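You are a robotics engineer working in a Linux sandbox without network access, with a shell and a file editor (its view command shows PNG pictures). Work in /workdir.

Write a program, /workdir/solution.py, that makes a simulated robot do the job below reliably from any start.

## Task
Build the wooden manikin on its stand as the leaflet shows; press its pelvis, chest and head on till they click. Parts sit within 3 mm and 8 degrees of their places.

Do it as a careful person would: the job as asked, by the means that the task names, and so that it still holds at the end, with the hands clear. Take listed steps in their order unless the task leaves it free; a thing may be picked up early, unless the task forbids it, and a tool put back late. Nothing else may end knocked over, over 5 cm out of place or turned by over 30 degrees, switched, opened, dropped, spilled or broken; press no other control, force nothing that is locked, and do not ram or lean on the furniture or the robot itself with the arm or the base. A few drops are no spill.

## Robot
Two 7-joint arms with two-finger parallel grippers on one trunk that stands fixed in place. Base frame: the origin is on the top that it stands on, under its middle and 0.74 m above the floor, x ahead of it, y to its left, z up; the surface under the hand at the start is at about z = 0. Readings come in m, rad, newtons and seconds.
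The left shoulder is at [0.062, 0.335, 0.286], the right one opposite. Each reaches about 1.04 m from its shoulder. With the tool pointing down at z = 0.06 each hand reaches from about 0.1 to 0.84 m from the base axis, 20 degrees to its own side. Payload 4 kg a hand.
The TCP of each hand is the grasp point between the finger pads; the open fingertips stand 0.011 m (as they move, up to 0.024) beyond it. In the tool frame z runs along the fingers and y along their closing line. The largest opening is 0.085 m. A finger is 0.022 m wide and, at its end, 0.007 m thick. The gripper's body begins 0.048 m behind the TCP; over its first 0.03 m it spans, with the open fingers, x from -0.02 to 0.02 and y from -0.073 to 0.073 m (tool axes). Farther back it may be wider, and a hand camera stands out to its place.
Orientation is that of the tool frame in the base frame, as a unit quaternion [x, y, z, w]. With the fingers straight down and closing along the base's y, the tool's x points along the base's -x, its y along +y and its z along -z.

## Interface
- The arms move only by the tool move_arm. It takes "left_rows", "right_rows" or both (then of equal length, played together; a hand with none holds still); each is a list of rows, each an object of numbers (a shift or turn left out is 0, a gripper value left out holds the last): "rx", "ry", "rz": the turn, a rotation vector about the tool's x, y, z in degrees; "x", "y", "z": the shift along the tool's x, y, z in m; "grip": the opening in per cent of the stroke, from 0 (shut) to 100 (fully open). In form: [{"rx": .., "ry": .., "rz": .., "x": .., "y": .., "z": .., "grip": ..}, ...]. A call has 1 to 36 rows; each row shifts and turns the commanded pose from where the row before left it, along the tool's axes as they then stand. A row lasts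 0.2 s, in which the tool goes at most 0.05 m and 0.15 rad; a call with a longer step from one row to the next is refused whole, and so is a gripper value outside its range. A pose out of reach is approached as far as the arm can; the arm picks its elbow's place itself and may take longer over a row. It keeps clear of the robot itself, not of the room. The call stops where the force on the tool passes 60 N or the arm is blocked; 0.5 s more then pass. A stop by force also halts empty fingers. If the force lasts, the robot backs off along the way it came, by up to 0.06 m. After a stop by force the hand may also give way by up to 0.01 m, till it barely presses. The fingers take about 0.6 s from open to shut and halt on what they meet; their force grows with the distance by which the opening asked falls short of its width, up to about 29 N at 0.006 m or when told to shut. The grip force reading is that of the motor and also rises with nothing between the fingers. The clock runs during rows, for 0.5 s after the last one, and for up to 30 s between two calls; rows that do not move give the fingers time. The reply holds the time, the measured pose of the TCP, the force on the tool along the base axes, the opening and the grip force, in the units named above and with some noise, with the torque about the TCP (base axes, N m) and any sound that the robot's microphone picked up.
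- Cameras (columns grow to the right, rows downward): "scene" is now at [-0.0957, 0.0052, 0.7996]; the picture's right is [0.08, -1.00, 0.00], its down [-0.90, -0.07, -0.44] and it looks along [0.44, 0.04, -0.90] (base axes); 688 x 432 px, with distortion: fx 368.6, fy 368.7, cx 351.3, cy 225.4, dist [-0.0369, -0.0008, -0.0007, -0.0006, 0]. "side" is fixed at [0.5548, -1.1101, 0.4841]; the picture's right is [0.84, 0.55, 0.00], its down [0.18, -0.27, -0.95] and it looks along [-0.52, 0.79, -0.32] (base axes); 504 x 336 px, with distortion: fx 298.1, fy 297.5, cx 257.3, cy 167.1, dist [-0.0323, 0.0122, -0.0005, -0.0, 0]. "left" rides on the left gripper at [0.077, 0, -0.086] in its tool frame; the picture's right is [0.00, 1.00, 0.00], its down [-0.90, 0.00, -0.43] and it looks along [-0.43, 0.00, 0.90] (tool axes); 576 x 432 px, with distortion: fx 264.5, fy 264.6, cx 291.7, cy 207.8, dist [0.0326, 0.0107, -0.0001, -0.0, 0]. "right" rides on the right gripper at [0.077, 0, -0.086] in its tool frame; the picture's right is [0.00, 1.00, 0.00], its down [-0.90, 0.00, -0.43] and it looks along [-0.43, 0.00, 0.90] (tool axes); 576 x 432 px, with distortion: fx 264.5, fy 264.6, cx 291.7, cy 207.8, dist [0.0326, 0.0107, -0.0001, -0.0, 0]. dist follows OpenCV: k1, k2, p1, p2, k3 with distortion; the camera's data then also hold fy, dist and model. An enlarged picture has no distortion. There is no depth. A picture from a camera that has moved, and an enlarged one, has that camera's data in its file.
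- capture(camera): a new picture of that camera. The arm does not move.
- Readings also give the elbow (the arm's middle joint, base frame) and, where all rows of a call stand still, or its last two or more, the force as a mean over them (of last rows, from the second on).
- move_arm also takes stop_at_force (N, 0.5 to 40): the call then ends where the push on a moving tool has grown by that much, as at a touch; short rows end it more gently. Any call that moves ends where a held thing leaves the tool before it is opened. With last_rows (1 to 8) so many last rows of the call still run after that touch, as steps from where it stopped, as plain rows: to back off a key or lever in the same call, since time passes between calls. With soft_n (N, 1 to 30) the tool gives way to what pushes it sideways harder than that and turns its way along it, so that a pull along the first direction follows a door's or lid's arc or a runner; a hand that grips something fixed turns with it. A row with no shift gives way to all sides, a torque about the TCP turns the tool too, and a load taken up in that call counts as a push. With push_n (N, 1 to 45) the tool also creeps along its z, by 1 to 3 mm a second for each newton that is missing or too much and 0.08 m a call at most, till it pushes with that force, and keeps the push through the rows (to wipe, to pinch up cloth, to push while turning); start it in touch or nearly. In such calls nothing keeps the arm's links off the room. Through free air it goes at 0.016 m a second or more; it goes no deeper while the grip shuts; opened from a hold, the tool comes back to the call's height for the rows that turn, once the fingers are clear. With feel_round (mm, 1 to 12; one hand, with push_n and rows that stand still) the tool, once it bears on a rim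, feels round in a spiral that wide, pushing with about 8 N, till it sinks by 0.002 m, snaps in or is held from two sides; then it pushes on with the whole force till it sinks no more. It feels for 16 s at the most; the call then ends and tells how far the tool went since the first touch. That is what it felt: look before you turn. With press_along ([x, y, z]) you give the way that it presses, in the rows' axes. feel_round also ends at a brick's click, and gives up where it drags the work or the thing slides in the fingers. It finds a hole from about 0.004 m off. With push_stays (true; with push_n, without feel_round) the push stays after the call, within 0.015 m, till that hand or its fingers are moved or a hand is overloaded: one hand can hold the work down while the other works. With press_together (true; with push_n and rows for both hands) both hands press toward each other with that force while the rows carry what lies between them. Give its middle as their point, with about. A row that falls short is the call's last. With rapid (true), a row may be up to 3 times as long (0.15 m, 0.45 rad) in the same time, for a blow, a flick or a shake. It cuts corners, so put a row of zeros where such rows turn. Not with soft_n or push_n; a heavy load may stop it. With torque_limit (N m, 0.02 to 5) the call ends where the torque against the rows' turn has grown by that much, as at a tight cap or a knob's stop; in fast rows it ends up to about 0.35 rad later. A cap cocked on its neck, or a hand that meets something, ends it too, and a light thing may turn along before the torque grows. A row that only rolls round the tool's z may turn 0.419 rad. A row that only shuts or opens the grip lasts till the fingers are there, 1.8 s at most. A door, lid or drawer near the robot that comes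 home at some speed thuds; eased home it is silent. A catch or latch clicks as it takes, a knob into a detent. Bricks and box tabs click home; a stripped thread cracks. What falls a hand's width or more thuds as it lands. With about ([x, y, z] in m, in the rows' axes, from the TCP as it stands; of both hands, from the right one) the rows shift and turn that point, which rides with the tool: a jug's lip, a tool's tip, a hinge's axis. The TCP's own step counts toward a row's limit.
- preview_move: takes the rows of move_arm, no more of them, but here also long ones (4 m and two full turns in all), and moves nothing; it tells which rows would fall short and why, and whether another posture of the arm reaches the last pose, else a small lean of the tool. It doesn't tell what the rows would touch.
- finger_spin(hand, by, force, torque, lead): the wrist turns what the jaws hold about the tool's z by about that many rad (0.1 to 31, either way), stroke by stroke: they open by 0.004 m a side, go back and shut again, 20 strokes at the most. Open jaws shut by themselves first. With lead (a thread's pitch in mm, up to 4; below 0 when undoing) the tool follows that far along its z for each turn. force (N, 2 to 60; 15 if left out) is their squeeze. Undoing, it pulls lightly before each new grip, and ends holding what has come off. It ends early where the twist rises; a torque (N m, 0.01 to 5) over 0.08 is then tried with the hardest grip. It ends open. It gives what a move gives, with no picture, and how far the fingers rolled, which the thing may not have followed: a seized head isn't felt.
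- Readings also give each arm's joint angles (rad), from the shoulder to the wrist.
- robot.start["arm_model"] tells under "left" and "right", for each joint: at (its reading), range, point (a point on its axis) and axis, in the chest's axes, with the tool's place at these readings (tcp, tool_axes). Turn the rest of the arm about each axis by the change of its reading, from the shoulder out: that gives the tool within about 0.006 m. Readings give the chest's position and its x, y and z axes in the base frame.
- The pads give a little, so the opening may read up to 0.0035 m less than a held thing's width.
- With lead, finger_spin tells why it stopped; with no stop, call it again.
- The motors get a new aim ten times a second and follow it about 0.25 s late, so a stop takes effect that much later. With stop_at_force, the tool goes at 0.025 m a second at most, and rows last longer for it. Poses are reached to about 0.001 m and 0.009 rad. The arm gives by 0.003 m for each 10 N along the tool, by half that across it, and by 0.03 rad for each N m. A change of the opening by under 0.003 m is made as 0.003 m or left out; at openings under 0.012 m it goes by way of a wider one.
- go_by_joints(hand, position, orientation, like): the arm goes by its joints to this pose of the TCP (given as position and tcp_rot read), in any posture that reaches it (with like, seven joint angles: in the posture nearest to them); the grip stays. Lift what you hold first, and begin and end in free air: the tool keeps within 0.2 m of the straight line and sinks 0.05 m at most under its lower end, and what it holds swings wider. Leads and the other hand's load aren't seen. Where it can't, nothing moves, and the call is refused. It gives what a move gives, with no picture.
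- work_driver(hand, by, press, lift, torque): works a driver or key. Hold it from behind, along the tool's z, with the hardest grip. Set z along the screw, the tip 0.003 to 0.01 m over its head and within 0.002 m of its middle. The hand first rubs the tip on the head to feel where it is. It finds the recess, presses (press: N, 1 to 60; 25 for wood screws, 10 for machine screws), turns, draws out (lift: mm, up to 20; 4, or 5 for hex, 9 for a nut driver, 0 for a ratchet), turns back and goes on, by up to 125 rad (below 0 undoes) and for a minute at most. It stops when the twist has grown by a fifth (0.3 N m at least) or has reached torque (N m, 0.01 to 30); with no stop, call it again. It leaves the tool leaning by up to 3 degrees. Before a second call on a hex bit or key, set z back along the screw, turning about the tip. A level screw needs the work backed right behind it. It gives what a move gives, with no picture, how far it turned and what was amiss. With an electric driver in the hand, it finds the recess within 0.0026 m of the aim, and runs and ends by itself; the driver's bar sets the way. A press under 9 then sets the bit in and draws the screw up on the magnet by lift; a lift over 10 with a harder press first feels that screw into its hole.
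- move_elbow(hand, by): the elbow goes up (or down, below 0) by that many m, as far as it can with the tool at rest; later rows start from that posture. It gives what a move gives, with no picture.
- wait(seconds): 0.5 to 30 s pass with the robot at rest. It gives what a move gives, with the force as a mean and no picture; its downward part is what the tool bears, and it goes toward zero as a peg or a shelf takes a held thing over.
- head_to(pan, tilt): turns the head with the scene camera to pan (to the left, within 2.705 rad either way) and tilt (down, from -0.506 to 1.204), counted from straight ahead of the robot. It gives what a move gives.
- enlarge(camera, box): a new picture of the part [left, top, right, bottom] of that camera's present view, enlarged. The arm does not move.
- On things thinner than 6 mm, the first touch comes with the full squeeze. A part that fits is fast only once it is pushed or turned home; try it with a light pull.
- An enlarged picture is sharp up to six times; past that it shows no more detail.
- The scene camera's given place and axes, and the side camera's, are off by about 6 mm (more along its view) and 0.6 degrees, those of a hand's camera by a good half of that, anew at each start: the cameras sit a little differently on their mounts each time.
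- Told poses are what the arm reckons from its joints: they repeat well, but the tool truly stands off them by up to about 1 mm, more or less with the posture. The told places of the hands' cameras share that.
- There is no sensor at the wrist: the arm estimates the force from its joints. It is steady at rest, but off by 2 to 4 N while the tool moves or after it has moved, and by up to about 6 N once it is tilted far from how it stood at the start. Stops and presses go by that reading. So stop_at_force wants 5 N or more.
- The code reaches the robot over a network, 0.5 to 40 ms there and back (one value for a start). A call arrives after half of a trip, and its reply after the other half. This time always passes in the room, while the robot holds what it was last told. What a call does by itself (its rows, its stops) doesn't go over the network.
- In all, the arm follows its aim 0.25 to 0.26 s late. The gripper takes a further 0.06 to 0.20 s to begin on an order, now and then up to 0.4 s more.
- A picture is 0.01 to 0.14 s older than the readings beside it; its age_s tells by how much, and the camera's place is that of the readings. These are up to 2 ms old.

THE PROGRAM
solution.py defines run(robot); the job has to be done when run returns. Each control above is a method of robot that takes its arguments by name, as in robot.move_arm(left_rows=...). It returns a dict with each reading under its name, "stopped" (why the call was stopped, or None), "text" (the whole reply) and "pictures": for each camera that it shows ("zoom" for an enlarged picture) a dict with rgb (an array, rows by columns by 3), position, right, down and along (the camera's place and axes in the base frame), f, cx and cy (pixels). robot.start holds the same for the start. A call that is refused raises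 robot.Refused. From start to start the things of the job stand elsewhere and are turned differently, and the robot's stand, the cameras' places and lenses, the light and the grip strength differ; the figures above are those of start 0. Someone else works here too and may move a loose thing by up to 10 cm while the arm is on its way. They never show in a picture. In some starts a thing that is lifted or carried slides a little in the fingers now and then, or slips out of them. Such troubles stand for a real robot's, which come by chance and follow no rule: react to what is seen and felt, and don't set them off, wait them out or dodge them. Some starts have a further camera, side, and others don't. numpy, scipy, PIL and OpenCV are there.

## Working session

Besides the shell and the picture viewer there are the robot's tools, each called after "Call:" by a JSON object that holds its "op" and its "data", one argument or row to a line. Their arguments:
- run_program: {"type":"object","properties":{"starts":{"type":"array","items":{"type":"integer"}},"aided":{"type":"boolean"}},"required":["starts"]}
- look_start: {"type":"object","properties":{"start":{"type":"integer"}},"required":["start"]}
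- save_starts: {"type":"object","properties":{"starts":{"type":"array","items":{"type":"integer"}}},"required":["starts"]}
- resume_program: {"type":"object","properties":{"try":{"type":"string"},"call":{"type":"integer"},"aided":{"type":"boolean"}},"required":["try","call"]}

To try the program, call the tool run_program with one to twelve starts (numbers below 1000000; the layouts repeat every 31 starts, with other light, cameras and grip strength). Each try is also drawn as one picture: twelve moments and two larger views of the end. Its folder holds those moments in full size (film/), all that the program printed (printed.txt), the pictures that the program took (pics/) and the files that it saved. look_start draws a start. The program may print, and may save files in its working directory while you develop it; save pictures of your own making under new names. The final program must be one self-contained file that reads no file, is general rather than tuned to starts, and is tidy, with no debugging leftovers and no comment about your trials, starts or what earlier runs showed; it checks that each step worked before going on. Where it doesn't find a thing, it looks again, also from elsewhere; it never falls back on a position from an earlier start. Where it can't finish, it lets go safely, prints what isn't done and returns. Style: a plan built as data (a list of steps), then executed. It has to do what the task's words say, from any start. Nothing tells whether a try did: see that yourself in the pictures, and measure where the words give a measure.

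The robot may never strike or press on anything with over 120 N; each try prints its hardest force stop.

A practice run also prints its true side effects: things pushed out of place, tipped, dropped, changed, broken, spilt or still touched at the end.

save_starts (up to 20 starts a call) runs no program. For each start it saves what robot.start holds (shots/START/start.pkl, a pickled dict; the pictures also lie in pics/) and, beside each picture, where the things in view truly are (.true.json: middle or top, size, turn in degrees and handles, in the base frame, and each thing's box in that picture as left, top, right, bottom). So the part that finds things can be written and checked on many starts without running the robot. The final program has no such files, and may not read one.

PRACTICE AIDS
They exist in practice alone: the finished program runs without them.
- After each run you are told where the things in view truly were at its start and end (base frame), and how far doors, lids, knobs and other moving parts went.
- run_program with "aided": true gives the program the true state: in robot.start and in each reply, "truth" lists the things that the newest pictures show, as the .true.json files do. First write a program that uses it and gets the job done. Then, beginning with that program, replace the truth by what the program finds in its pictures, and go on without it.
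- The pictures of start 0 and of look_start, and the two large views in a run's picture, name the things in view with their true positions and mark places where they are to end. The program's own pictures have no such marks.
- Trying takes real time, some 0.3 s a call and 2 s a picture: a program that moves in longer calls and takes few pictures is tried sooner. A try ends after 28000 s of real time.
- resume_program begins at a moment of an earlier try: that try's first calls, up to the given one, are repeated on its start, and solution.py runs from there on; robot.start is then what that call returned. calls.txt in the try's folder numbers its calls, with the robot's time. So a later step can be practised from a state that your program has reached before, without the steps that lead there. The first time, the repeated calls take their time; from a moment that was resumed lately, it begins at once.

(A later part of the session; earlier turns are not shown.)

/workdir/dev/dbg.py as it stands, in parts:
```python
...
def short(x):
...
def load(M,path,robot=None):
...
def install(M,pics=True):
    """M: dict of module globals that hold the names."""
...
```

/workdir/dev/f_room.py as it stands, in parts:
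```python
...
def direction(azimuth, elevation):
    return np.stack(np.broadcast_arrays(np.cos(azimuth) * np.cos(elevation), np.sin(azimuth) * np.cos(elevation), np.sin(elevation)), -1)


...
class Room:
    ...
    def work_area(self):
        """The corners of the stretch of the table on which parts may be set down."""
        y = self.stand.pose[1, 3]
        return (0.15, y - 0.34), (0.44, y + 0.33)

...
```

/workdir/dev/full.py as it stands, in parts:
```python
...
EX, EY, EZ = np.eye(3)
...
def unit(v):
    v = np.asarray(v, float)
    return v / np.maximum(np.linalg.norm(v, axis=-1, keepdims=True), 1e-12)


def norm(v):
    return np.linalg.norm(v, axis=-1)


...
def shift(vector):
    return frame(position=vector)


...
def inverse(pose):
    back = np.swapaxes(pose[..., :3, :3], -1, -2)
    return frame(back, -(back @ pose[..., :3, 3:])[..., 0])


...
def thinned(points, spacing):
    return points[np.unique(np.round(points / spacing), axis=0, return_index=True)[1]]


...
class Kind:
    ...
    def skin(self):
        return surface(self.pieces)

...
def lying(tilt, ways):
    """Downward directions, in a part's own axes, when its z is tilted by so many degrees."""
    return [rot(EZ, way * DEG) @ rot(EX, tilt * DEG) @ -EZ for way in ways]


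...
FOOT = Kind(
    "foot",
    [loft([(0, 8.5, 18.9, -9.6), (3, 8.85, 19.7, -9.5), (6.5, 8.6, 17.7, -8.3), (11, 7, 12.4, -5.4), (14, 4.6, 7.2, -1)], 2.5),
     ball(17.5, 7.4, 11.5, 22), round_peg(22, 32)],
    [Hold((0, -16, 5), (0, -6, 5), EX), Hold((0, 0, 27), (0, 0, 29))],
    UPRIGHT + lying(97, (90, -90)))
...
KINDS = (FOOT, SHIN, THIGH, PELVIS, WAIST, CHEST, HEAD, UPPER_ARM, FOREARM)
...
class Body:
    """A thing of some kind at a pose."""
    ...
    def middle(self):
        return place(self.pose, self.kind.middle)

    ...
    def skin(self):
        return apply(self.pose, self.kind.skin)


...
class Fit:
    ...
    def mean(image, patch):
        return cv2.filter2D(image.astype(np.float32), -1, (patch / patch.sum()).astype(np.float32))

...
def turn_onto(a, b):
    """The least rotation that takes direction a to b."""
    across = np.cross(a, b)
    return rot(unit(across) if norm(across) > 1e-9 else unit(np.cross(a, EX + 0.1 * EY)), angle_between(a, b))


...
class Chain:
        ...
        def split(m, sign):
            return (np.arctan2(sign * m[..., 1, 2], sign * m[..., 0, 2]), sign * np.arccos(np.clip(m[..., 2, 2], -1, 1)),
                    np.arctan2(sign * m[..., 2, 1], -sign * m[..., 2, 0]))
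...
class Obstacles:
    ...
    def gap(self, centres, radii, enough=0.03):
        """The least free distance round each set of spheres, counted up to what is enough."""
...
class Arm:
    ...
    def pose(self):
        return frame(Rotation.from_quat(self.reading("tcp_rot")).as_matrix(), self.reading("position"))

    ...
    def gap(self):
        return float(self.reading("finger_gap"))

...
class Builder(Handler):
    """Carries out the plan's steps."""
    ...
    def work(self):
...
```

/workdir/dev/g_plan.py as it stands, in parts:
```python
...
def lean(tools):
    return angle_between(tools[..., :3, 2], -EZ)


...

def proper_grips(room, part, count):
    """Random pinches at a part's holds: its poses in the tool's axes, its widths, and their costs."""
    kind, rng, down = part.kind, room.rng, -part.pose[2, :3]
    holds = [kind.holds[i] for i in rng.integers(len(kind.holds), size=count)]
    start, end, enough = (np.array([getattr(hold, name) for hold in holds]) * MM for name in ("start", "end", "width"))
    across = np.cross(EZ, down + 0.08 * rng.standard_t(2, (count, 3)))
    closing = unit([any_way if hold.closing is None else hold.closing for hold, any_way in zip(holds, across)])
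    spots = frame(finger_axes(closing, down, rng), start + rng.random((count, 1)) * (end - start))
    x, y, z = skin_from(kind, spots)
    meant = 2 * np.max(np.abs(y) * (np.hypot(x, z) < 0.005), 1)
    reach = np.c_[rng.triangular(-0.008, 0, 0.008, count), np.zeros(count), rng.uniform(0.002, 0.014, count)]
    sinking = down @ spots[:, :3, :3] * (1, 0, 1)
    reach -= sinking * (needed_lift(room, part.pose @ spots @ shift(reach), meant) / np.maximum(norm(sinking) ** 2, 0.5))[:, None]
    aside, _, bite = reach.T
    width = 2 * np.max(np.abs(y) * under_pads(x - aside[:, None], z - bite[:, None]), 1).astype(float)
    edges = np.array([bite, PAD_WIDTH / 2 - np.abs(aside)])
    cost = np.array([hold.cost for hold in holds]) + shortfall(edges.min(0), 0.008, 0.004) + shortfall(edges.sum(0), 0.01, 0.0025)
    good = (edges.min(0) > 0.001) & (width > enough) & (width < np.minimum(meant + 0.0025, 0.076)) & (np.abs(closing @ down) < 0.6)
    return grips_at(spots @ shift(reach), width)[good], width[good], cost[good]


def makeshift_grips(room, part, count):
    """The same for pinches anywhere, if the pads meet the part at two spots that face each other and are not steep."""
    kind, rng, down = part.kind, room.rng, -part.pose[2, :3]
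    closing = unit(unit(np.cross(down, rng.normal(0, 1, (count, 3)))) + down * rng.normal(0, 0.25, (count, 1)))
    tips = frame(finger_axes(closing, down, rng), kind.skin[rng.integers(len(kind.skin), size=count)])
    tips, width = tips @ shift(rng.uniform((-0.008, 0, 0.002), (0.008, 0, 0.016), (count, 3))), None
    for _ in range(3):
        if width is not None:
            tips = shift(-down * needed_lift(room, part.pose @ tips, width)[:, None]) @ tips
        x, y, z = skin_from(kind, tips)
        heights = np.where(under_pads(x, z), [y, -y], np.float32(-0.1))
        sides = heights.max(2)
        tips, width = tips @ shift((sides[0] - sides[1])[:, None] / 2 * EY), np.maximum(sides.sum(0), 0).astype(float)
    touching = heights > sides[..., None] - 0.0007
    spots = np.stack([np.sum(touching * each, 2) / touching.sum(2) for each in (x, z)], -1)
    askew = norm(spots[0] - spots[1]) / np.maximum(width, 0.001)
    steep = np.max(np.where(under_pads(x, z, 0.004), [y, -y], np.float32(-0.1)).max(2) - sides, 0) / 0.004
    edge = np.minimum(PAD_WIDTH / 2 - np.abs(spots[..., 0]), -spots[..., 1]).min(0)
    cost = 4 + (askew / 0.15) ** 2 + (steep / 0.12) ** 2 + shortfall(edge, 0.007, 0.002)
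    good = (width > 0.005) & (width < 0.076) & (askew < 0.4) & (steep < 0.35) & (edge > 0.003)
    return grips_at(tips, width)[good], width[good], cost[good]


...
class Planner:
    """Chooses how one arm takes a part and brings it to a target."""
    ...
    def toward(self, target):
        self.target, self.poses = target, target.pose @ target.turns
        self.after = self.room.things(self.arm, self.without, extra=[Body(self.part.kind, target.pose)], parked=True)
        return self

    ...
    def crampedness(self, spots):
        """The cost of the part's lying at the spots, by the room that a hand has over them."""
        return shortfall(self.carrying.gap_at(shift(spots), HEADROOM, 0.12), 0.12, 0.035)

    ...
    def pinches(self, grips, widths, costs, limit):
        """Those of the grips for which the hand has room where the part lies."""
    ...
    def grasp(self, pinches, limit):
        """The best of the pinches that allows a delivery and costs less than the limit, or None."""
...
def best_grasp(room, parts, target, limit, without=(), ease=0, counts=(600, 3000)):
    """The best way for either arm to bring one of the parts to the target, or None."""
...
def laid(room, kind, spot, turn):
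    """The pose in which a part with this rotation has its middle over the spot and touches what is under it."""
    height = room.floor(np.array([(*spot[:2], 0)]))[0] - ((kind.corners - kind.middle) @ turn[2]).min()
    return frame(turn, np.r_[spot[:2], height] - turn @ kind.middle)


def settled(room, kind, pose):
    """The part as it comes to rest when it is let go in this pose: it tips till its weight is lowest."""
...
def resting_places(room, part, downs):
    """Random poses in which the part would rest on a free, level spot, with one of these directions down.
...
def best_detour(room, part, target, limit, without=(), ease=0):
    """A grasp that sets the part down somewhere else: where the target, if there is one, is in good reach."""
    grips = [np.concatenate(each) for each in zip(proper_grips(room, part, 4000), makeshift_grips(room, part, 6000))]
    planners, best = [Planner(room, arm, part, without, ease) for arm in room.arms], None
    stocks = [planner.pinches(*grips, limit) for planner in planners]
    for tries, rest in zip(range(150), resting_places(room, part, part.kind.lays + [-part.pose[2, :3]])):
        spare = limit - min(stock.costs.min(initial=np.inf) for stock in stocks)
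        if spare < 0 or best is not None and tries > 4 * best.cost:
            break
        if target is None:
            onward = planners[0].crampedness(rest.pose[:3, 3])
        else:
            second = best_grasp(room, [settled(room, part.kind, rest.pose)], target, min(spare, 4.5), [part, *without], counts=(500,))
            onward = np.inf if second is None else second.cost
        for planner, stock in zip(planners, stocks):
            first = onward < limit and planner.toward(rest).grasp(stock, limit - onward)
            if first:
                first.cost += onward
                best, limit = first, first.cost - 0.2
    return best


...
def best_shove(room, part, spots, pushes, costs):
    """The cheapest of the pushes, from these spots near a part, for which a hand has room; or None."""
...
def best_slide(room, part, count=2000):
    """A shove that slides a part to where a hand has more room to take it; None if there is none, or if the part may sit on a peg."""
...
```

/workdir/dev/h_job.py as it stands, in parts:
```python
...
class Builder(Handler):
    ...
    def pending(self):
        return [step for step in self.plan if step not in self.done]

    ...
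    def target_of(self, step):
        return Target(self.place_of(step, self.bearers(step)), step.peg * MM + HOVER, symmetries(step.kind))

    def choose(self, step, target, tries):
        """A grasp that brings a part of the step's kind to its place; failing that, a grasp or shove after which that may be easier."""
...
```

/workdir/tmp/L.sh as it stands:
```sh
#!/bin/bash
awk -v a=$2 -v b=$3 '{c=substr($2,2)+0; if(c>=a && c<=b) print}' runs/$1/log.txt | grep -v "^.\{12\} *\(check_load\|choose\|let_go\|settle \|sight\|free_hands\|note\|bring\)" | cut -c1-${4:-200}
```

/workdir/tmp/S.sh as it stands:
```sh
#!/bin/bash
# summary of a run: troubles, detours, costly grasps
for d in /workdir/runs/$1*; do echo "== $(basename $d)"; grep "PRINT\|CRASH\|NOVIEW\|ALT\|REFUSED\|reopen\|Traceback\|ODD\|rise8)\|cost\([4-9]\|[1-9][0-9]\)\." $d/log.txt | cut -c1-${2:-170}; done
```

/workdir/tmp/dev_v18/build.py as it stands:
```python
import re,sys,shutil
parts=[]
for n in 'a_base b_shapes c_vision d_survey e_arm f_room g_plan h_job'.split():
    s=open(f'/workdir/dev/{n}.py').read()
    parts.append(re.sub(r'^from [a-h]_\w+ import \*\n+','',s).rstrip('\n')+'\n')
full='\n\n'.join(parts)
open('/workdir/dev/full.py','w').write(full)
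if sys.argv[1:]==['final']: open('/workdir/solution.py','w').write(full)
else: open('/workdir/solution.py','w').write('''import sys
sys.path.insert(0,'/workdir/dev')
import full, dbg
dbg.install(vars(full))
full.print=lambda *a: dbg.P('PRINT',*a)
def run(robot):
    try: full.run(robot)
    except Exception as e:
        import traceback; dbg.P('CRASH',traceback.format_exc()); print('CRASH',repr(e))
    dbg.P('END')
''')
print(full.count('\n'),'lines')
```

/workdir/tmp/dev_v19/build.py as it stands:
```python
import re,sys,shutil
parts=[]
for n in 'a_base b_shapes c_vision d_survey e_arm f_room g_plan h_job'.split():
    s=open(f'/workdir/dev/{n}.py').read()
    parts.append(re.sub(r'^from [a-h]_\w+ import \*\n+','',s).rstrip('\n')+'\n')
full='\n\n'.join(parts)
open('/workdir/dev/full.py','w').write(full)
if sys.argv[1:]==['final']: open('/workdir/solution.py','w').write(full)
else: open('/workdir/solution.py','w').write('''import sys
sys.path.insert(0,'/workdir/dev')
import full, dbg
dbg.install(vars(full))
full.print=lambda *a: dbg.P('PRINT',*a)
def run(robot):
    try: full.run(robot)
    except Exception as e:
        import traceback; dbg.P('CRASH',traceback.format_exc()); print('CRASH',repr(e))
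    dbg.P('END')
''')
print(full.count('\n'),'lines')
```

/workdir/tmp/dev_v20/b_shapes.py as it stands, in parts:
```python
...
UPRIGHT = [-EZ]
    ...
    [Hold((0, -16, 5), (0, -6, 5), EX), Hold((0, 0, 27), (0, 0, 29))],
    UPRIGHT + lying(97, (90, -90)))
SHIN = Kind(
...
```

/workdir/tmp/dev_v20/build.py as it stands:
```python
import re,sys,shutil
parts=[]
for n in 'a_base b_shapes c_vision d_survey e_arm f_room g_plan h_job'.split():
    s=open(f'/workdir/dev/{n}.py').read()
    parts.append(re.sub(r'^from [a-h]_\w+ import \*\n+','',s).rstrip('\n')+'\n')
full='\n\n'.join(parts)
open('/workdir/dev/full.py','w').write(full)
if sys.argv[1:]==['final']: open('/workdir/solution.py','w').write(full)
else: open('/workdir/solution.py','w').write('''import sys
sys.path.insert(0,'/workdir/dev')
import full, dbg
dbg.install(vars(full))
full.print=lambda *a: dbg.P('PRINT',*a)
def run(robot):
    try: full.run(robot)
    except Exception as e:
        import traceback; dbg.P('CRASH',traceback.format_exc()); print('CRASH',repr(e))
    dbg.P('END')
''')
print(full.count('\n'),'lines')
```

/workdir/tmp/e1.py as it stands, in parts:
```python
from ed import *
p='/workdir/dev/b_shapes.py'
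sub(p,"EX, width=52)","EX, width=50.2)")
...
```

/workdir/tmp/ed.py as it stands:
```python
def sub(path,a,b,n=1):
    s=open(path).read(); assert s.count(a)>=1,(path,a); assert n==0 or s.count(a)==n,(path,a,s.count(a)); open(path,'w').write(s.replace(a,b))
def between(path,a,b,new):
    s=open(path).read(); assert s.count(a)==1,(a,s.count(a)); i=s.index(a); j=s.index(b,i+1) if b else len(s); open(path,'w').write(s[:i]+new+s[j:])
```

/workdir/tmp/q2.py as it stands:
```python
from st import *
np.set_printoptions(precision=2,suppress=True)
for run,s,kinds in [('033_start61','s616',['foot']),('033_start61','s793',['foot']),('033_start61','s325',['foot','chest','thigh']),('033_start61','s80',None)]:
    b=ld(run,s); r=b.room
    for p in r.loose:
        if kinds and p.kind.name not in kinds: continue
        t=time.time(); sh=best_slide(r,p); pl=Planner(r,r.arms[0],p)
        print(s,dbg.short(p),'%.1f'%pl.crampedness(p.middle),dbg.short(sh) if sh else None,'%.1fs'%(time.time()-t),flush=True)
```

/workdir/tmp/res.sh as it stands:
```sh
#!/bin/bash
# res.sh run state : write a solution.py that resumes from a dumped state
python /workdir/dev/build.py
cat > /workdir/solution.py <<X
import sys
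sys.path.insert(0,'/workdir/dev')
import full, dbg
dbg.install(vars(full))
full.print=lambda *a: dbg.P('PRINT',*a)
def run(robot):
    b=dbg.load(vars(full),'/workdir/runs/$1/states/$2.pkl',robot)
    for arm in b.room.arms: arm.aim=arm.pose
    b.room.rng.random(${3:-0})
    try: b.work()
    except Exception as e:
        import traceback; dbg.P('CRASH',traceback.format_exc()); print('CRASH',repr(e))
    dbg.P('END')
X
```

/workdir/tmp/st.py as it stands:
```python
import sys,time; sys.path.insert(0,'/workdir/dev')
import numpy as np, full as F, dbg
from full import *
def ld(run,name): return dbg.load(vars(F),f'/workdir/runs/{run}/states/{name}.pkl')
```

```bash
cd /workdir/tmp; cat > e31.py <<'E'
from ed import *
G='/workdir/dev/g_plan.py'
between(G,'''def best_slide(room''','''def depths_under''','''def best_slide(room, part, count=4000):
    """A shove that slides a part to where a hand has more room to take it; None if there is none, or if the part may sit on a peg."""
    floor = room.floor(part.middle[None])[0]
    if part.skin[:, 2].min() > floor + 0.004 or floor > 0 and part.pose[2, 2] > 0.8:
        return None
    planner, body = Planner(room, room.arms[0], part), thinned(part.skin, 0.012)
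    ways, lengths = direction(room.rng.uniform(0, 2 * np.pi, count), 0), room.rng.uniform(0.04, 0.12, (count, 1))
    behind = 0.018 - np.min(ways @ (part.skin - part.middle).T, 1, keepdims=True)
    paths = (body + np.linspace(0.2, 1, 5)[:, None, None] * (lengths * ways)[:, None, None]).reshape(count, -1, 3)
    free = (room.floor(paths).max(1) <= floor) & (planner.carrying.gap(paths, np.zeros(1), 0.008) > 0.007)
    spots = np.r_[[part.middle], part.middle + lengths * ways]
    astray, cramped = norm(spots[:, :2] - np.clip(spots[:, :2], *room.work_area())), planner.crampedness(spots)
    costs = np.where(free & (astray[1:] <= astray[0]) & (cramped[1:] < cramped[0] + 1), (cramped + astray / 0.02)[1:], np.inf)
    return best_shove(room, part, part.middle - behind * ways, (behind + lengths - 0.008) * ways, costs)


''')
E
python e31.py && python ../dev/build.py && python q2.py | head -8;  cd ..; sed -n 1,30p runs/031_start54/log.txt | cut -c1-150; tmp/res.sh 033_start61 s616; sed -n '613,618p' runs/033_start61/calls.txt
```

```text
2476 lines
s616 foot@[ 72.61 234.2    6.02] 17.8 S(right [ 48.12 243.44  30.82] -> [103.55 202.04  30.82] z[-0.18  0.51 -0.84]) 1.1s
s793 foot@[ 70.64 235.6    6.05] 18.2 S(right [ 36.19 239.87  30.6 ] -> [104.55 213.74  30.6 ] z[ 0.08  0.34 -0.94]) 0.6s
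s325 chest@[ 92.01 112.33  14.74] 2.5 None 1.7s
s325 thigh@[361.23 213.45  35.25] 0.8 S(right [368.38 241.26  27.58] -> [339.28 131.38  27.58] z[ 0.02  0.04 -1.  ]) 1.1s
s325 thigh@[ 83.82 508.84  34.62] 3.3 S(left [ 65.92 497.3   31.1 ] -> [108.45 578.68  31.1 ] z[ 0.17 -0.61 -0.77]) 0.6s
s325 foot@[400.77 237.05   6.51] 5.0 S(left [405.02 274.03  27.91] -> [390.79 150.49  27.91] z[ 0.01  0.07 -1.  ]) 1.1s
s325 foot@[ 61.96 215.62   5.02] 13.7 S(right [ 41.64 231.26  30.26] -> [100.42 177.04  30.26] z[-0.34  0.44 -0.83]) 0.7s
s80 chest@[ 92.22 112.46  15.49] 2.4 None 1.5s
  269 c0    put put on the pelvis
  269 c0     choose put on the pelvis  
  270 c0     pick G(left pelvis@[245.53 676.12  26.43] w57.8 gap62.8 cost2.7 z[ 0.6  -0.45 -0.66] rise23)
  272 c4      !! Trouble the pelvis is no longer where it was
  272 c4    PRINT Trouble at 'put on the pelvis': the pelvis is no longer where it was.
  272 c4    recover
  272 c4     free_hands
  272 c4     review
  276 c8      fit1 locate foot d[ 0.3 -0.6 -0.2] r[-0.1  0.6 -0.3] 95-4/99 a0.91 | stand d[-0.5  1.   0.3] r[-0.  0. -0.] 57-0/57 a0.91 doubt 0.887
  276 c8      fit2 locate foot d[ 0.4 -0.6  0.1] r[ 0.3  0.7 -0.3] 95-4/99 a0.91 | stand d[-0.7  0.9  0.4] r[-0.  0. -0.] 60-0/60 a0.92 doubt 0.840
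  277 c8      fit3 locate shin d[ 1.6 -0.3 -0.2] r[0.2 1.9 0.1] 118-4/122 a0.93 | foot d[ 0.1 -0.4 -0.2] r[-0.1  0.1 -0.3] 96-3/99 a0.92 doubt 0.877
  277 c8      fit4 locate shin d[ 1.1 -0.3 -0. ] r[0.2 1.4 0. ] 100-5/105 a0.91 | foot d[ 0.4 -0.2 -0. ] r[ 0.1  0.1 -0.4] 97-4/101 a0.91 doubt 0.878
  277 c8      fit5 locate thigh d[ 1.8 -0.7  0.1] r[0.8 2.3 0.3] 127-10/146 a0.89 | shin d[ 0.9 -0.4 -0.2] r[ 0.1  0.3 -0. ] 118-3/121 a0.93 doubt 1.0
  277 c8      fit6 locate thigh d[ 2.  -0.1  0.2] r[-0.1  2.2  0.4] 138-9/150 a0.91 | shin d[ 0.3 -0.3  0. ] r[0.2 0.2 0.1] 102-3/106 a0.92 doubt 1.08
  277 c8     survey 
  403 c73    found 7 of 8 views 32 ['waist']
  403 c73    uncover waist@[324.79 871.43   7.31] 
  412 c77       > move_arm left {'stop_at_force': 8} None [] pos [290.6 897.9  28.6] F [-0.1  1.1  0.4]
  415 c80    survey 
  452 c113   found 8 of 8 views 16 []
  452 c113  put put on the pelvis
  452 c113   choose put on the pelvis  
  453 c113   pick G(left pelvis@[218.4  677.4   26.67] w57.8 gap62.8 cost2.8 z[ 0.8  -0.27 -0.54] rise23)
  462 c120    fit7 pick pelvis d[ 0.4 -0.1  0. ] r[-0.3 -0.2 -0.1] 247-31/279,250-22/275 a0.90 
  463 c122      > move_arm left {'stop_at_force': 8} None [] pos [231.4 673.3  39.8] F [0.4 1.9 1. ]
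  467 c128    check_load left
  467 c129     fit8 fit_load pelvis d[ 0.2 -0.4  0.1] r[-0.1  0.3 -0.2] 228-1/231 a0.97 
  467 c129   seat left put on the pelvis 
  467 c129    bring left 
  472 c132     check_load left
2476 lines
613 1458.0 s enlarge
614 1458.0 s enlarge
615 1464.8 s go_by_joints
616 1466.1 s move_arm
617 1490.3 s go_by_joints
618 1494.4 s go_by_jointsTraceback (most recent call last):
  File "/workdir/tmp/q2.py", line 8, in <module>
    print(s,dbg.short(p),'%.1f'%pl.crampedness(p.middle),dbg.short(sh) if sh else None,'%.1fs'%(time.time()-t),flush=True)
    ~~~~~^^^^^^^^^^^^^^^^^^^^^^^^^^^^^^^^^^^^^^^^^^^^^^^^^^^^^^^^^^^^^^^^^^^^^^^^^^^^^^^^^^^^^^^^^^^^^^^^^^^^^^^^^^^^^^^^^
BrokenPipeError: [Errno 32] Broken pipe
Exception ignored on flushing sys.stdout:
BrokenPipeError: [Errno 32] Broken pipe
```

Call:
{"op": "resume_program", "data": {
  "try": "033_start61",
  "call": 616
}}

```text
start 61: the program ran to its end; ended at 3446 s after 1228 calls; force stops 0; side effects: none; picture: runs/034_start61/film.png
truly, at the start (base frame, m): manikin foot middle [0.328, 0.524, 0.016], turned -178.0 degrees; manikin shin middle [0.295, 0.68, 0.05], turned -154.0 degrees; manikin thigh middle [0.084, 0.509, 0.036], turned -33.0 degrees; manikin foot middle [0.091, 0.249, 0.016], turned 69.0 degrees; manikin shin middle [0.352, 0.26, 0.036], turned -20.0 degrees; manikin thigh middle [0.361, 0.214, 0.036], turned 93.0 degrees; manikin waist middle [0.212, 0.647, 0.023], turned 22.0 degrees; manikin upper arm middle [0.268, 0.583, 0.022], turned -165.0 degrees; manikin forearm middle [0.229, 0.178, 0.052], turned -90.0 degrees; manikin upper arm middle [0.183, 0.213, 0.022], turned 0.0 degrees; manikin forearm middle [0.229, 0.108, 0.052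], turned -90.0 degrees; manikin pelvis middle [0.36, 0.666, 0.013], turned -119.0 degrees; manikin chest middle [0.093, 0.113, 0.017], turned -15.0 degrees; manikin head middle [0.345, 0.365, 0.014], turned 37.0 degrees; peg board middle [0.225, 0.612, 0.021], turned -89.0 degrees; peg board middle [0.231, 0.181, 0.021], turned -90.0 degrees
truly, at the end (base frame, m): manikin foot middle [0.191, 0.373, 0.026], turned -90.0 degrees; manikin shin middle [0.2, 0.373, 0.067], turned 1.0 degrees; manikin thigh middle [0.2, 0.407, 0.128], turned -77.0 degrees; manikin foot middle [0.191, 0.407, 0.026], turned -93.0 degrees; manikin shin middle [0.2, 0.407, 0.067], turned 166.0 degrees; manikin thigh middle [0.2, 0.373, 0.128], turned 23.0 degrees; manikin waist middle [0.201, 0.39, 0.198], turned -162.0 degrees; manikin upper arm middle [0.2, 0.455, 0.245], turned 90.0 degrees; manikin forearm middle [0.2, 0.294, 0.281], turned 91.0 degrees; manikin upper arm middle [0.2, 0.325, 0.245], turned -90.0 degrees; manikin forearm middle [0.2, 0.486, 0.281], turned 91.0 degrees; manikin pelvis middle [0.2, 0.39, 0.188], turned -90.0 degrees; manikin chest middle [0.2, 0.39, 0.243], turned -90.0 degrees; manikin head middle [0.2, 0.39, 0.289], turned -57.0 degrees; frame side middle [0.247, -0.525, 0.051], turned 0.0 degrees; peg board middle [0.225, 0.612, 0.021], turned -89.0 degrees
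```

```bash
cd /workdir; tmp/L.sh 034_start61 0 150 170 | grep -v "locate\|measure" | head -50; tmp/S.sh 034; tmp/res.sh 030_start54 s452; ls runs/031_start54/; grep -n "" runs/030_start54/calls.txt | sed -n '448,453p'; grep -c REFUSED runs/030_start54/log.txt; grep REFUSED runs/030_start54/log.txt | cut -c1-30; grep -n "c44[0-9]\|c45[0-9]" runs/030_start54/log.txt | cut -c1-140
```

```text
  452 c0    put put on the right foot
  476 c0     pick G(right foot@[ 72.61 234.2    6.02] w38.0 gap47.0 cost17.8 z[ 0.02  0.28 -0.96] rise8)
  486 c8      fit1 pick foot d[ 1.2 -0.4  0.9] r[ 0.3  2.1 -0.1] 111-5/135,111-2/136 a0.95 
  487 c10       > move_arm right {'stop_at_force': 8} None [] pos [ 81.3 238.   30.2] F [2.9 0.2 0.7]
  490 c17      fit2 fit_load foot d[-0.  -0.3 -0.9] r[-0.5 -0.9 -0.2] 121-4/126 a0.93 
  490 c17    set_down right 
  495 c21       fit3 fit_load foot d[-0.  -0.  -0.1] r[ 0.2 -0.3  0.2] 120-2/126 a0.94 
  496 c23       > move_arm right {'stop_at_force': 5} None [] pos [194.  115.4  44.3] F [ 2.4 -0.1  0.5]
  498 c28     fit4 set_down foot d[-0.3  0.   0.7] r[ 1.6 -0.2 -0.1] 142-4/149,142-6/153 a0.95 
  543 c28    shove S(right [170.64 133.68  41.71] -> [273.21  90.65  41.71] z[-0.02 -0.01 -1.  ])
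  553 c33       > move_arm right {'stop_at_force': 12} None [] pos [170.6 134.   41.8] F [ 2.6 -1.1  0.8]
  557 c34       > move_arm right {'stop_at_force': 12} None [] pos [273.   91.7  41. ] F [ 0.1 -0.6  1.4]
  559 c37    survey 
  599 c71    found 13 of 13 views 16 []
  645 c71    pick G(left forearm@[272.06 161.21  51.04] w14.6 gap19.6 cost0.6 z[-0.24  0.14 -0.96] rise8)
  656 c80     fit5 pick forearm d[0.2 0.  0.6] r[ 0.1 -0.  -1.1] 164-0/164,180-0/180 a0.98 
  657 c82       > move_arm left {'stop_at_force': 8} None [] pos [275.5 159.2  51. ] F [ 1.7 -0.9 -1.1]
  661 c88      fit6 fit_load forearm d[-0.6  0.3 -0.2] r[0.7 0.6 0.1] 99-0/122 a0.95 
  661 c88    set_down left 
  664 c91       fit7 fit_load forearm d[-0.2 -0.   0.1] r[ 0.   0.3 -0. ] 74-0/98 a0.93 
  665 c93       > move_arm left {'stop_at_force': 5} stopped in row 5 (left hand): the force on the tool changed by as much as was asked; the commanded pose now lies on t
  668 c98     fit8 set_down forearm d[-0.1 -0.5  0.5] r[0.3 0.1 0.4] 152-0/152,153-0/153 a0.98 
  692 c98    pick G(right upper arm@[276.78 203.16  20.49] w16.1 gap30.1 cost1.9 z[ 0.    0.02 -1.  ] rise8)
  706 c108    fit9 pick upper arm d[0.4 0.7 1.3] r[ 2.   0.2 -0.3] 206-0/206,205-0/205 a0.99 
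  707 c110      > move_arm right {'stop_at_force': 8} None [] pos [282.1 205.2  41.8] F [ 2.1 -0.5  0.8]
  710 c116     fit10 fit_load upper arm d[ 0.2 -0.2 -0.8] r[-0.8  0.3 -0.1] 122-0/122 a0.96 
  710 c116   set_down right 
  715 c119      fit11 fit_load upper arm d[ 0.  -0.  -0.1] r[-0.   0.1 -0.1] 123-0/123 a0.96 
  716 c121      > move_arm right {'stop_at_force': 5} None [] pos [299.6 219.7  45.1] F [2.6 0.3 1. ]
  718 c126    fit12 set_down upper arm d[ 0.  -0.2  0.6] r[2.3 1.8 0.1] 205-0/205,207-1/209 a0.98 
  743 c126   pick G(left foot@[268.32  92.52  18.49] w25.1 gap30.1 cost16.6 z[-0.02 -0.18 -0.98] rise8)
  756 c143    fit13 pick foot d[0.2 0.3 1. ] r[-0.3  0.7 -0.3] 143-4/156,144-3/155 a0.96 
  757 c145      > move_arm left {'stop_at_force': 8} None [] pos [276.3  89.2  44.9] F [1.  0.6 0. ]
== 034_start61
  476 c0     pick G(right foot@[ 72.61 234.2    6.02] w38.0 gap47.0 cost17.8 z[ 0.02  0.28 -0.96] rise8)
  645 c71    pick G(left forearm@[272.06 161.21  51.04] w14.6 gap19.6 cost0.6 z[-0.24  0.14 -0.96] rise8)
  692 c98    pick G(right upper arm@[276.78 203.16  20.49] w16.1 gap30.1 cost1.9 z[ 0.    0.02 -1.  ] rise8)
  743 c126   pick G(left foot@[268.32  92.52  18.49] w25.1 gap30.1 cost16.6 z[-0.02 -0.18 -0.98] rise8)
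  831 c163   pick G(left foot@[165.33 682.94  21.62] w8.3 gap17.3 cost10.1 z[-0.59 -0.5  -0.63] rise8)
  843 c177  PRINT Trouble at 'put on the right foot': the left hand was stopped: stopped in row 1 (left hand): the held thing left the tool; the commanded pose is now the
  944 c217   pick G(left foot@[180.96 685.36  20.31] w5.9 gap14.9 cost14.4 z[-0.63 -0.35 -0.69] rise8)
  962 c236      fit22 fit_load ALT3/4 foot d[-0.9  0.   3.9] r[-2.4  9.7  3.5] 54-0/59 a0.91 
  986 c262   pick G(left foot@[258.91 652.68  30.48] w5.8 gap10.8 cost4.2 z[-0.19  0.19 -0.96] rise8)
 1004 c288   pick G(right foot@[229.19  85.12  30.37] w5.9 gap10.9 cost5.0 z[ 0.05 -0.   -1.  ] rise8)
 1015 c305  PRINT Trouble at 'put on the right foot': the foot has left the fingers.
 1051 c336   pick G(left foot@[227.33  73.18  28.92] w5.9 gap10.9 cost4.7 z[-0.5  -0.3  -0.81] rise14)
 1268 c648  PRINT Trouble at 'put on the pelvis': the left hand was stopped: stopped in row 3 (left hand): the held thing left the tool; the commanded pose is now the mea
 1454 c848      fit99 fit_load ALT10/43 chest d[-5.8 -0.3  2.2] r[-0.3  0.1  1.2] 127-37/203 a0.76 
 1469 c857      fit101 fit_load ALT8/43 chest d[-5.9 -0.   0.8] r[0.5 0.9 1.5] 125-52/203,165-14/201 a0.80 
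 1473 c861      fit103 fit_load ALT10/43 chest d[-1.1 -0.   1.5] r[-1.6 -1.6 -0.8] 133-31/204 a0.79 
 1540 c938     fit113 fit_load ALT3/43 head d[-1.7 -0.2  3.8] r[-0.1  3.   0.1] 35-9/95 a0.73 
 1772 c1228 PRINT The manikin is built.
2476 lines
calls.txt
film
film.png
fits
log.txt
pics
printed.txt
solution.py
states
sv1.pkl
sv2.pkl
448:448 683.2 s move_arm
449:449 684.5 s go_by_joints
450:450 685.8 s move_arm
451:451 688.1 s go_by_joints
452:452 688.2 s enlarge
453:453 689.3 s go_by_joints
0
183:  521 c440     height_left 0.6 exact [250.57 561.7  150.77]
184:  521 c440    note put on the right thigh thigh@[249.91 558.06 128.37]
185:  521 c440    let_go left 0.0378
186:  527 c448   check_seat put on the right thigh 
187:  527 c448    fit58 locate thigh d[0.  0.2 0.3] r[ 0.1 -0.   0. ] 79-0/79,153-3/156 a0.96 | shin d[ 0.1  0.  -0.6] r[-0.2 -0.3 -0.1] 5-1
188:  527 c448  put put on the pelvis
189:  527 c448   choose put on the pelvis  
190:  527 c448   pick G(left pelvis@[245.53 676.12  26.43] w57.8 gap62.8 cost2.5 z[ 0.66 -0.48 -0.58] rise23)
191:  529 c452    !! Trouble the pelvis is no longer where it was
192:  529 c452  PRINT Trouble at 'put on the pelvis': the pelvis is no longer where it was.
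193:  529 c452  recover
194:  529 c452   free_hands
195:  529 c452   review
196:  533 c455    fit59 locate foot d[-0.  -0.8 -0.2] r[ 1.3  0.9 -0.4] 74-2/83 a0.91 | stand d[-0.3  0.5 -0.1] r[-0.1  0.  -0. ] 47-0/47 a0
197:  534 c455    fit60 locate foot d[-0.2 -0.5  0.2] r[ 0.6  0.2 -0.2] 85-1/93 a0.93 | stand d[-0.4  0.4 -0.1] r[-0.1  0.  -0. ] 44-0/44 a0
198:  534 c455    fit61 locate shin d[ 0.5 -1.  -0.5] r[ 1.2  0.9 -0. ] 90-1/102 a0.93 | foot d[-0.2 -0.6 -0.3] r[ 0.2  0.2 -0.2] 72-2/82 a0
199:  534 c455    fit62 locate shin d[ 0.3 -0.8 -0.1] r[ 0.8  1.1 -0. ] 111-1/115 a0.94 | foot d[-0.1 -0.3  0. ] r[ 0.1  0.  -0.2] 86-2/94 a
200:  534 c455    fit63 locate thigh d[ 0.6 -1.5  0.1] r[1.7 0.9 0.2] 85-6/104 a0.88 | shin d[-0.1 -0.6 -0.3] r[ 0.1  0.1 -0. ] 90-3/103 a0.
201:  534 c455    fit64 locate thigh d[ 0.6 -1.  -0. ] r[0.9 0.9 0.3] 115-3/118 a0.93 | shin d[-0.2 -0.4  0. ] r[ 0.   0.3 -0. ] 110-0/114 a
202:  534 c455   survey 
```

```bash
cd /workdir/tmp; ls ../runs/034_start61/states; cat > q3.py <<'E'
from st import *
np.set_printoptions(precision=2,suppress=True)
import itertools
for run,s in [('033_start61','s325'),('033_start61','s495'),('034_start61','s217')]:
    b=ld(run,s); r=b.room; step=b.pending()[0]; T=b.target_of(step)
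    part=max([p for p in r.loose if p.kind is FOOT],key=lambda p:p.middle[0]); print(run,s,step,dbg.short(part),-part.pose[2,:3])
    grips=[np.concatenate(e) for e in zip(proper_grips(r,part,4000),makeshift_grips(r,part,6000))]
    pls=[Planner(r,a,part,(),1) for a in r.arms]; stocks=[p.pinches(*grips,16) for p in pls]
    print(' stock',[(len(s.costs),np.sort(s.costs)[:5]) for s in stocks])
    for rest in itertools.islice(resting_places(r,part,[-EZ]),14):
        t=time.time()
        sec=best_grasp(r,[settled(r,part.kind,rest.pose)],T,12,[part],counts=(500,)); t1=time.time()-t
        f=[p.toward(rest).grasp(s,16) for p,s in zip(pls,stocks)]
        print('  ',rest.pose[:3,3]*1e3,'second',sec and round(sec.cost,1),'first',[g and round(g.cost,1) for g in f],'%.1f %.1f'%(t1,time.time()-t-t1),flush=True)
E
python q3.py
```

```text
s0.pkl
s1035.pkl
s1091.pkl
s1142.pkl
s1209.pkl
s177.pkl
s217.pkl
s305.pkl
s336.pkl
s412.pkl
s464.pkl
s520.pkl
s577.pkl
s634.pkl
s648.pkl
s688.pkl
s751.pkl
s759.pkl
s830.pkl
s905.pkl
s914.pkl
s967.pkl
s978.pkl
t177.pkl
t305.pkl
t648.pkl
033_start61 s325 put on the left foot foot@[400.77 237.05   6.51] [-1.    0.02  0.08]
 stock [(10, array([3.86, 4.06, 4.11, 5.14, 5.44])), (18, array([3.41, 3.43, 4.13, 4.17, 4.56]))]
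   [401.2  173.77   0.  ] second None first [None, None] 0.1 0.0
   [187.65 582.54  14.  ] second None first [None, None] 0.1 0.0
   [364.8  497.55   0.  ] second None first [None, None] 0.1 0.0
   [389.41 149.99   0.  ] second None first [None, None] 0.1 0.0
   [375.24  76.91   0.  ] second None first [None, None] 0.1 0.0
   [410.76 131.52   0.  ] second None first [None, None] 0.1 0.0
   [397.39  47.05   0.  ] second 6.8 first [None, None] 0.1 0.0
   [361.96 434.62   0.  ] second None first [None, None] 0.1 0.0
   [380.39 454.51   0.  ] second 5.1 first [None, None] 0.1 0.0
   [386.53  76.92   0.  ] second None first [None, None] 0.1 0.0
   [429.72 705.     0.  ] second None first [None, None] 0.1 0.0
   [437.86 681.77   0.  ] second None first [None, None] 0.1 0.0
   [362.85 424.79   0.  ] second None first [None, None] 0.1 0.0
   [386.15 548.81   0.  ] second None first [None, None] 0.1 0.0
033_start61 s495 put on the left foot foot@[381.31 129.86   6.37] [-0.99  0.    0.1 ]
 stock [(39, array([2.9 , 3.74, 4.05, 4.06, 4.14])), (55, array([3.09, 3.42, 3.65, 3.84, 3.88]))]
   [173.7  116.88  14.  ] second 2.4 first [None, None] 0.1 0.0
   [385.83 578.1    0.  ] second None first [None, None] 0.1 0.0
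   [359.15  71.39   0.  ] second None first [None, None] 0.1 0.0
   [311.59 327.39   0.  ] second 3.4 first [None, None] 0.1 0.0
   [366.95 122.19   0.  ] second 5.1 first [None, None] 0.2 0.0
   [356.08 144.34   0.  ] second None first [None, None] 0.1 0.0
   [433.52 694.06   0.  ] second None first [None, None] 0.1 0.0
   [197.29 187.67  14.  ] second None first [None, None] 0.1 0.0
   [388.65 566.17   0.  ] second None first [None, None] 0.1 0.0
   [286.98 105.01  14.  ] second 3.6 first [None, None] 0.1 0.0
   [345.66  46.09   0.  ] second None first [None, None] 0.1 0.0
   [411.29  77.7    0.  ] second 3.5 first [None, None] 0.1 0.0
   [419.38 134.66   0.  ] second None first [None, None] 0.1 0.0
   [241.05  44.85   0.  ] second None first [None, None] 0.1 0.0
034_start61 s217 put on the right foot foot@[180.96 685.36  20.31] [-0.99 -0.04  0.1 ]
 stock [(55, array([2.83, 3.75, 3.96, 4.28, 4.54])), (0, array([], dtype=float64))]
   [342.54 324.34   0.  ] second 6.3 first [np.float64(9.4), None] 0.1 0.1
   [388.93 555.1    0.  ] second None first [None, None] 0.1 0.0
   [234.06 193.17  14.  ] second None first [np.float64(9.2), None] 0.1 0.0
   [316.9  323.05   0.  ] second None first [None, None] 0.1 0.0
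   [304.93 175.31  14.  ] second None first [None, None] 0.1 0.0
   [441.32 110.07   0.  ] second None first [None, None] 0.1 0.0
   [273.01 116.86  14.  ] second None first [np.float64(9.6), None] 0.1 0.0
   [337.37 713.89   0.  ] second None first [np.float64(9.7), None] 0.1 0.0
   [365.52 605.55   0.  ] second None first [None, None] 0.1 0.1
   [214.55 188.41  14.  ] second None first [np.float64(9.8), None] 0.1 0.0
   [158.2  168.61   0.  ] second None first [None, None] 0.1 0.0
   [413.22 185.69   0.  ] second None first [None, None] 0.1 0.0
   [388.04 567.66   0.  ] second 3.8 first [None, None] 0.1 0.0
   [260.31 115.35  14.  ] second None first [None, None] 0.1 0.0
```

```bash
cd /workdir/tmp; cat > c1.py <<'E'
from st import *
np.set_printoptions(precision=2,suppress=True)
def settle(room,part,pose):
    part.pose=settled(room,part.kind,pose).pose
def sim(b,step,verbose=True):
    o=[]
    for k in range(8):
        T=b.target_of(step); t=time.time()
        try: g=b.choose(step,T,k)
        except Trouble as e: o.append('NONE %.0fs'%(time.time()-t)); return o,None
        if isinstance(g,Shove):
            p=min(b.room.loose,key=lambda p:norm(p.middle-g.way[2][:3,3])); d=g.way[3][:3,3]-g.way[2][:3,3]
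            p.pose=shift(d-0.01*unit(d))@p.pose; o.append('shove %s %.0fs'%(p.kind.name,time.time()-t)); continue
        o.append('%s%s:%s%.1f/%d w%d'%(g.part.kind.name[:5],'' if g.target is T else '*',g.arm.hand[0],g.cost,np.degrees(lean(g.part.pose@inverse(g.grip))),g.width*1e3)+(' lift%.0f down%s'%(g.target.drop*1e3,-g.target.pose[2,:3]) if g.target is not T else '')+' %.0fs'%(time.time()-t))
        if g.target is T: return o,g
        settle(b.room,g.part,g.target.pose)
    return o,None
if __name__=='__main__':
  for a in sys.argv[1:]:
    b=ld(*a.split(':')); step=b.pending()[0]
    print(a,[(dbg.short(p),-p.pose[2,:3]) for p in b.room.loose if p.kind is step.kind]); print('   ',' | '.join(sim(b,step)[0]),flush=True)
E
cat > q4.py <<'E'
from st import *
np.set_printoptions(precision=2,suppress=True)
b=ld('033_start61','s325'); r=b.room
for tilt in (15,25,30,35,40,45,50):
    pose=laid(r,FOOT,(0.4,0.1),turn_onto(lying(tilt,(90,))[0],-EZ)); print(tilt,-settled(r,FOOT,pose).pose[2,:3])
print(FOOT.skin.mean(0), FOOT.lays)
for kind in KINDS:
    for d in kind.rests:
        p=Body(kind,laid(r,kind,(0.4,0.1),turn_onto(d,-EZ))); t=time.time(); g=proper_grips(r,p,4000); t1=time.time(); m=makeshift_grips(r,p,6000)
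        print(kind.name,d,len(g[0]),'%.1f'%g[2].min(initial=99),'%.2fs'%(t1-t),len(m[0]),'%.2fs'%(time.time()-t1))
E
python q4.py
```

```text
15 [-0.01  0.   -1.  ]
25 [-0.01  0.   -1.  ]
30 [-0.01  0.   -1.  ]
35 [ 0.01  0.   -1.  ]
40 [-0.01  0.   -1.  ]
45 [-0.99 -0.02  0.12]
50 [-0.99 -0.01  0.11]
[ 0.   -0.01  0.01] [array([-0., -0., -1.]), array([-0.99,  0.  ,  0.12])]
foot [-0. -0. -1.] 1158 0.1 0.06s 21 0.25s
foot [-0.99  0.    0.12] 115 1.7 0.05s 63 0.22s
foot [0.99 0.   0.12] 121 1.0 0.05s 38 0.21s
shin [-0. -0. -1.] 4000 0.0 0.08s 607 0.30s
shin [ 0.    1.   -0.05] 3252 0.0 0.06s 85 0.27s
shin [0.   0.98 0.19] 3642 0.0 0.06s 122 0.25s
thigh [-0. -0. -1.] 4000 0.0 0.11s 638 0.35s
thigh [ 0.    1.   -0.05] 3492 0.0 0.09s 156 0.38s
thigh [0.   0.98 0.19] 3672 0.0 0.08s 123 0.33s
pelvis [-0. -0. -1.] 3317 0.0 0.16s 116 0.57s
pelvis [0.   0.99 0.16] 1419 0.0 0.11s 392 0.53s
pelvis [0.   0.93 0.36] 1240 0.0 0.10s 570 0.53s
pelvis [-0.98  0.    0.17] 1427 0.0 0.10s 569 0.56s
waist [-0. -0. -1.] 3684 0.0 0.07s 335 0.21s
waist [ 0.    0.54 -0.84] 3790 0.0 0.06s 1529 0.21s
waist [ 0.    0.98 -0.17] 3794 0.0 0.05s 1192 0.23s
chest [-0. -0. -1.] 1654 0.0 0.32s 145 1.00s
chest [ 0.    0.99 -0.1 ] 433 0.0 0.17s 366 0.93s
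chest [0.   0.98 0.17] 461 0.0 0.18s 390 0.83s
head [-0. -0. -1.] 4000 0.0 0.13s 2091 0.29s
head [ 0.    0.98 -0.17] 3744 0.0 0.07s 504 0.30s
head [0.   0.99 0.12] 3782 0.0 0.07s 596 0.26s
upper arm [-0.21  0.   -0.98] 740 0.0 0.07s 59 0.26s
upper arm [-0.15  0.7  -0.7 ] 1068 0.8 0.06s 144 0.29s
upper arm [-0.15 -0.7  -0.7 ] 1006 0.8 0.07s 137 0.28s
upper arm [0.04 0.98 0.17] 988 1.8 0.07s 23 0.27s
upper arm [ 0.04 -0.98  0.17] 968 1.9 0.06s 31 0.28s
upper arm [0.16 0.63 0.76] 1356 0.6 0.06s 242 0.29s
upper arm [ 0.16 -0.63  0.76] 1309 0.5 0.07s 223 0.28s
upper arm [0.21 0.   0.98] 1798 0.0 0.06s 471 0.27s
forearm [-0. -0. -1.] 3935 0.0 0.06s 478 0.21s
forearm [ 0.  1. -0.] 43 2.4 0.06s 16 0.21s
forearm [-0.71  0.71 -0.  ] 348 0.2 0.05s 5 0.23s
forearm [-1.  0. -0.] 1121 0.7 0.06s 21 0.22s
forearm [-0.71 -0.71 -0.  ] 358 0.2 0.05s 6 0.21s
```

```bash
cd /workdir/tmp; cat > e32.py <<'E'
from ed import *
G='/workdir/dev/g_plan.py'
sub(G,'''def proper_grips(room, part, count):
    """Random pinches at a part's holds''','''def drawn_grips(room, part, count):
    """Random pinches at a part's holds''')
sub(G,'''def makeshift_grips(room, part, count):
    """The same for pinches anywhere,''','''def joined(batches):
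    return [np.concatenate(each) for each in zip(*batches)]


def proper_grips(room, part, count):
    """The same, from more draws where the part lies so that few of them are good."""
    batches = [drawn_grips(room, part, count)]
    while len(batches) < 8 and sum(len(grips) for grips, _, _ in batches) < count / 6:
        batches.append(drawn_grips(room, part, count))
    return joined(batches)


def makeshift_grips(room, part, count):
    """The same for pinches anywhere,''')
sub(G,'''    grips = [np.concatenate(each) for each in zip(proper_grips(room, part, 4000), makeshift_grips(room, part, 6000))]
''','''    grips = joined([proper_grips(room, part, 4000), makeshift_grips(room, part, 6000)])
''')
sub(G,'''            second = best_grasp(room, [settled(room, part.kind, rest.pose)], target, min(spare, 4.5), [part, *without], counts=(500,))
''','''            there = settled(room, part.kind, rest.pose)
            second = best_grasp(room, [there], target, min(spare, 4.5 + 2.5 * ease), [part, *without], counts=(500,))
''')
sub('/workdir/dev/b_shapes.py','''    UPRIGHT + lying(97, (90, -90)))''','''    UPRIGHT + lying(97, (90, -90)), lays=UPRIGHT + lying(25, (90, -90)))''')
E
python e32.py; python ../dev/build.py; (python c1.py 033_start61:s325 033_start61:s495 034_start61:s217 > /tmp/a.txt &  python c1.py 033_start61:s616 033_start61:s793 033_start64:s113 > /tmp/b.txt; wait); cat /tmp/a.txt /tmp/b.txt
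```

```text
2489 lines
033_start61:s325 [('foot@[400.77 237.05   6.51]', array([-1.  ,  0.02,  0.08])), ('foot@[ 61.96 215.62   5.02]', array([-0.97, -0.12,  0.22]))]
    foot*:r10.8/7 w7 lift4 down[-1.    0.02  0.08] 183s | foot:r6.0/50 w7 1s
033_start61:s495 [('foot@[381.31 129.86   6.37]', array([-0.99,  0.  ,  0.1 ])), ('foot@[ 72.61 234.2    6.02]', array([-0.99,  0.03,  0.11]))]
    foot*:l8.0/4 w5 lift0 down[-0.42  0.   -0.91] 11s | foot:r3.3/33 w5 1s
034_start61:s217 [('foot@[180.96 685.36  20.31]', array([-0.99, -0.04,  0.1 ]))]
    foot*:l7.9/1 w7 lift0 down[-0.42  0.   -0.91] 11s | foot:l2.8/29 w7 0s
033_start61:s616 [('foot@[ 72.61 234.2    6.02]', array([-0.99,  0.03,  0.11]))]
    foot*:l15.4/49 w5 lift0 down[-0.42  0.   -0.91] 34s | foot:l2.2/35 w7 0s
033_start61:s793 [('foot@[ 70.64 235.6    6.05]', array([-0.99,  0.01,  0.14]))]
    shove foot 27s | forea*:l1.3/22 w14 lift0 down[-0. -0. -1.] 72s | upper*:r1.2/2 w16 lift0 down[-0.21  0.03 -0.98] 53s | foot*:r7.4/6 w5 lift4 down[-0.99  0.01  0.14] 50s | foot*:l13.1/59 w5 lift0 down[-0.42  0.   -0.91] 30s | foot*:l5.0/17 w7 lift0 down[-0.42  0.   -0.91] 3s | foot:l4.8/30 w5 0s
033_start64:s113 [('foot@[336.56 -95.54   6.34]', array([ 0.99, -0.06,  0.13])), ('foot@[ 90.54 261.23  15.19]', array([-0.  , -0.01, -1.  ]))]
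    foot*:r8.8/52 w8 lift0 down[-0. -0. -1.] 21s | foot:l2.7/31 w5 1s
```

```bash
cd /workdir; cat > tmp/res.sh <<'E'
#!/bin/bash
# res.sh run state [rngskip] [stop after n more steps]: write a solution.py that resumes from a dumped state
python /workdir/dev/build.py
cat > /workdir/solution.py <<X
import sys
sys.path.insert(0,'/workdir/dev')
import full, dbg
dbg.install(vars(full))
full.print=lambda *a: dbg.P('PRINT',*a)
def run(robot):
    b=dbg.load(vars(full),'/workdir/runs/$1/states/$2.pkl',robot)
    for arm in b.room.arms: arm.aim=arm.pose
    b.room.rng.random(${3:-0})
    n=len(b.done)+${4:-99}; pending=full.Builder.pending
    full.Builder.pending=lambda self: pending(self) if len(self.done)<n else []
    try: b.work()
    except Exception as e:
        import traceback; dbg.P('CRASH',traceback.format_exc()); print('CRASH',repr(e))
    dbg.P('END')
X
E
tmp/res.sh 033_start61 s495 0 2
```

```text
2489 lines
```

Call:
{"op": "resume_program", "data": {
  "try": "033_start61",
  "call": 495
}}

```text
start 61: the program ran to its end; ended at 2442 s after 594 calls; force stops 0; side effects: none; picture: runs/035_start61/film.png
truly, at the start (base frame, m): manikin foot middle [0.328, 0.524, 0.016], turned -178.0 degrees; manikin shin middle [0.295, 0.68, 0.05], turned -154.0 degrees; manikin thigh middle [0.084, 0.509, 0.036], turned -33.0 degrees; manikin foot middle [0.091, 0.249, 0.016], turned 69.0 degrees; manikin shin middle [0.352, 0.26, 0.036], turned -20.0 degrees; manikin thigh middle [0.361, 0.214, 0.036], turned 93.0 degrees; manikin waist middle [0.212, 0.647, 0.023], turned 22.0 degrees; manikin upper arm middle [0.268, 0.583, 0.022], turned -165.0 degrees; manikin forearm middle [0.229, 0.178, 0.052], turned -90.0 degrees; manikin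 upper arm middle [0.183, 0.213, 0.022], turned 0.0 degrees; manikin forearm middle [0.229, 0.108, 0.052], turned -90.0 degrees; manikin pelvis middle [0.36, 0.666, 0.013], turned -119.0 degrees; manikin chest middle [0.093, 0.113, 0.017], turned -15.0 degrees; manikin head middle [0.345, 0.365, 0.014], turned 37.0 degrees; peg board middle [0.225, 0.612, 0.021], turned -89.0 degrees; peg board middle [0.231, 0.181, 0.021], turned -90.0 degrees
truly, at the end (base frame, m): manikin foot middle [0.191, 0.373, 0.026], turned -90.0 degrees; manikin thigh middle [0.084, 0.509, 0.036], turned -33.0 degrees; manikin foot middle [0.191, 0.407, 0.026], turned -89.0 degrees; manikin shin middle [0.377, 0.29, 0.01], turned -39.0 degrees; manikin thigh middle [0.361, 0.214, 0.036], turned 93.0 degrees; manikin upper arm middle [0.268, 0.583, 0.022], turned -165.0 degrees; manikin forearm middle [0.193, 0.612, 0.052], turned 19.0 degrees; manikin upper arm middle [0.266, 0.167, 0.022], turned -151.0 degrees; manikin forearm middle [0.222, 0.12, 0.052], turned -174.0 degrees; manikin pelvis middle [0.36, 0.666, 0.013], turned -119.0 degrees; manikin chest middle [0.349, 0.443, 0.017], turned 86.0 degrees; manikin head middle [0.345, 0.365, 0.014], turned 37.0 degrees; manikin stand middle [0.2, 0.39, 0.086], turned -90.0 degrees; peg board middle [0.225, 0.612, 0.021], turned -89.0 degrees; peg board middle [0.231, 0.181, 0.021], turned -90.0 degrees; manikin leaflet middle [0.529, 0.372, 0.133], turned -87.0 degrees
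```

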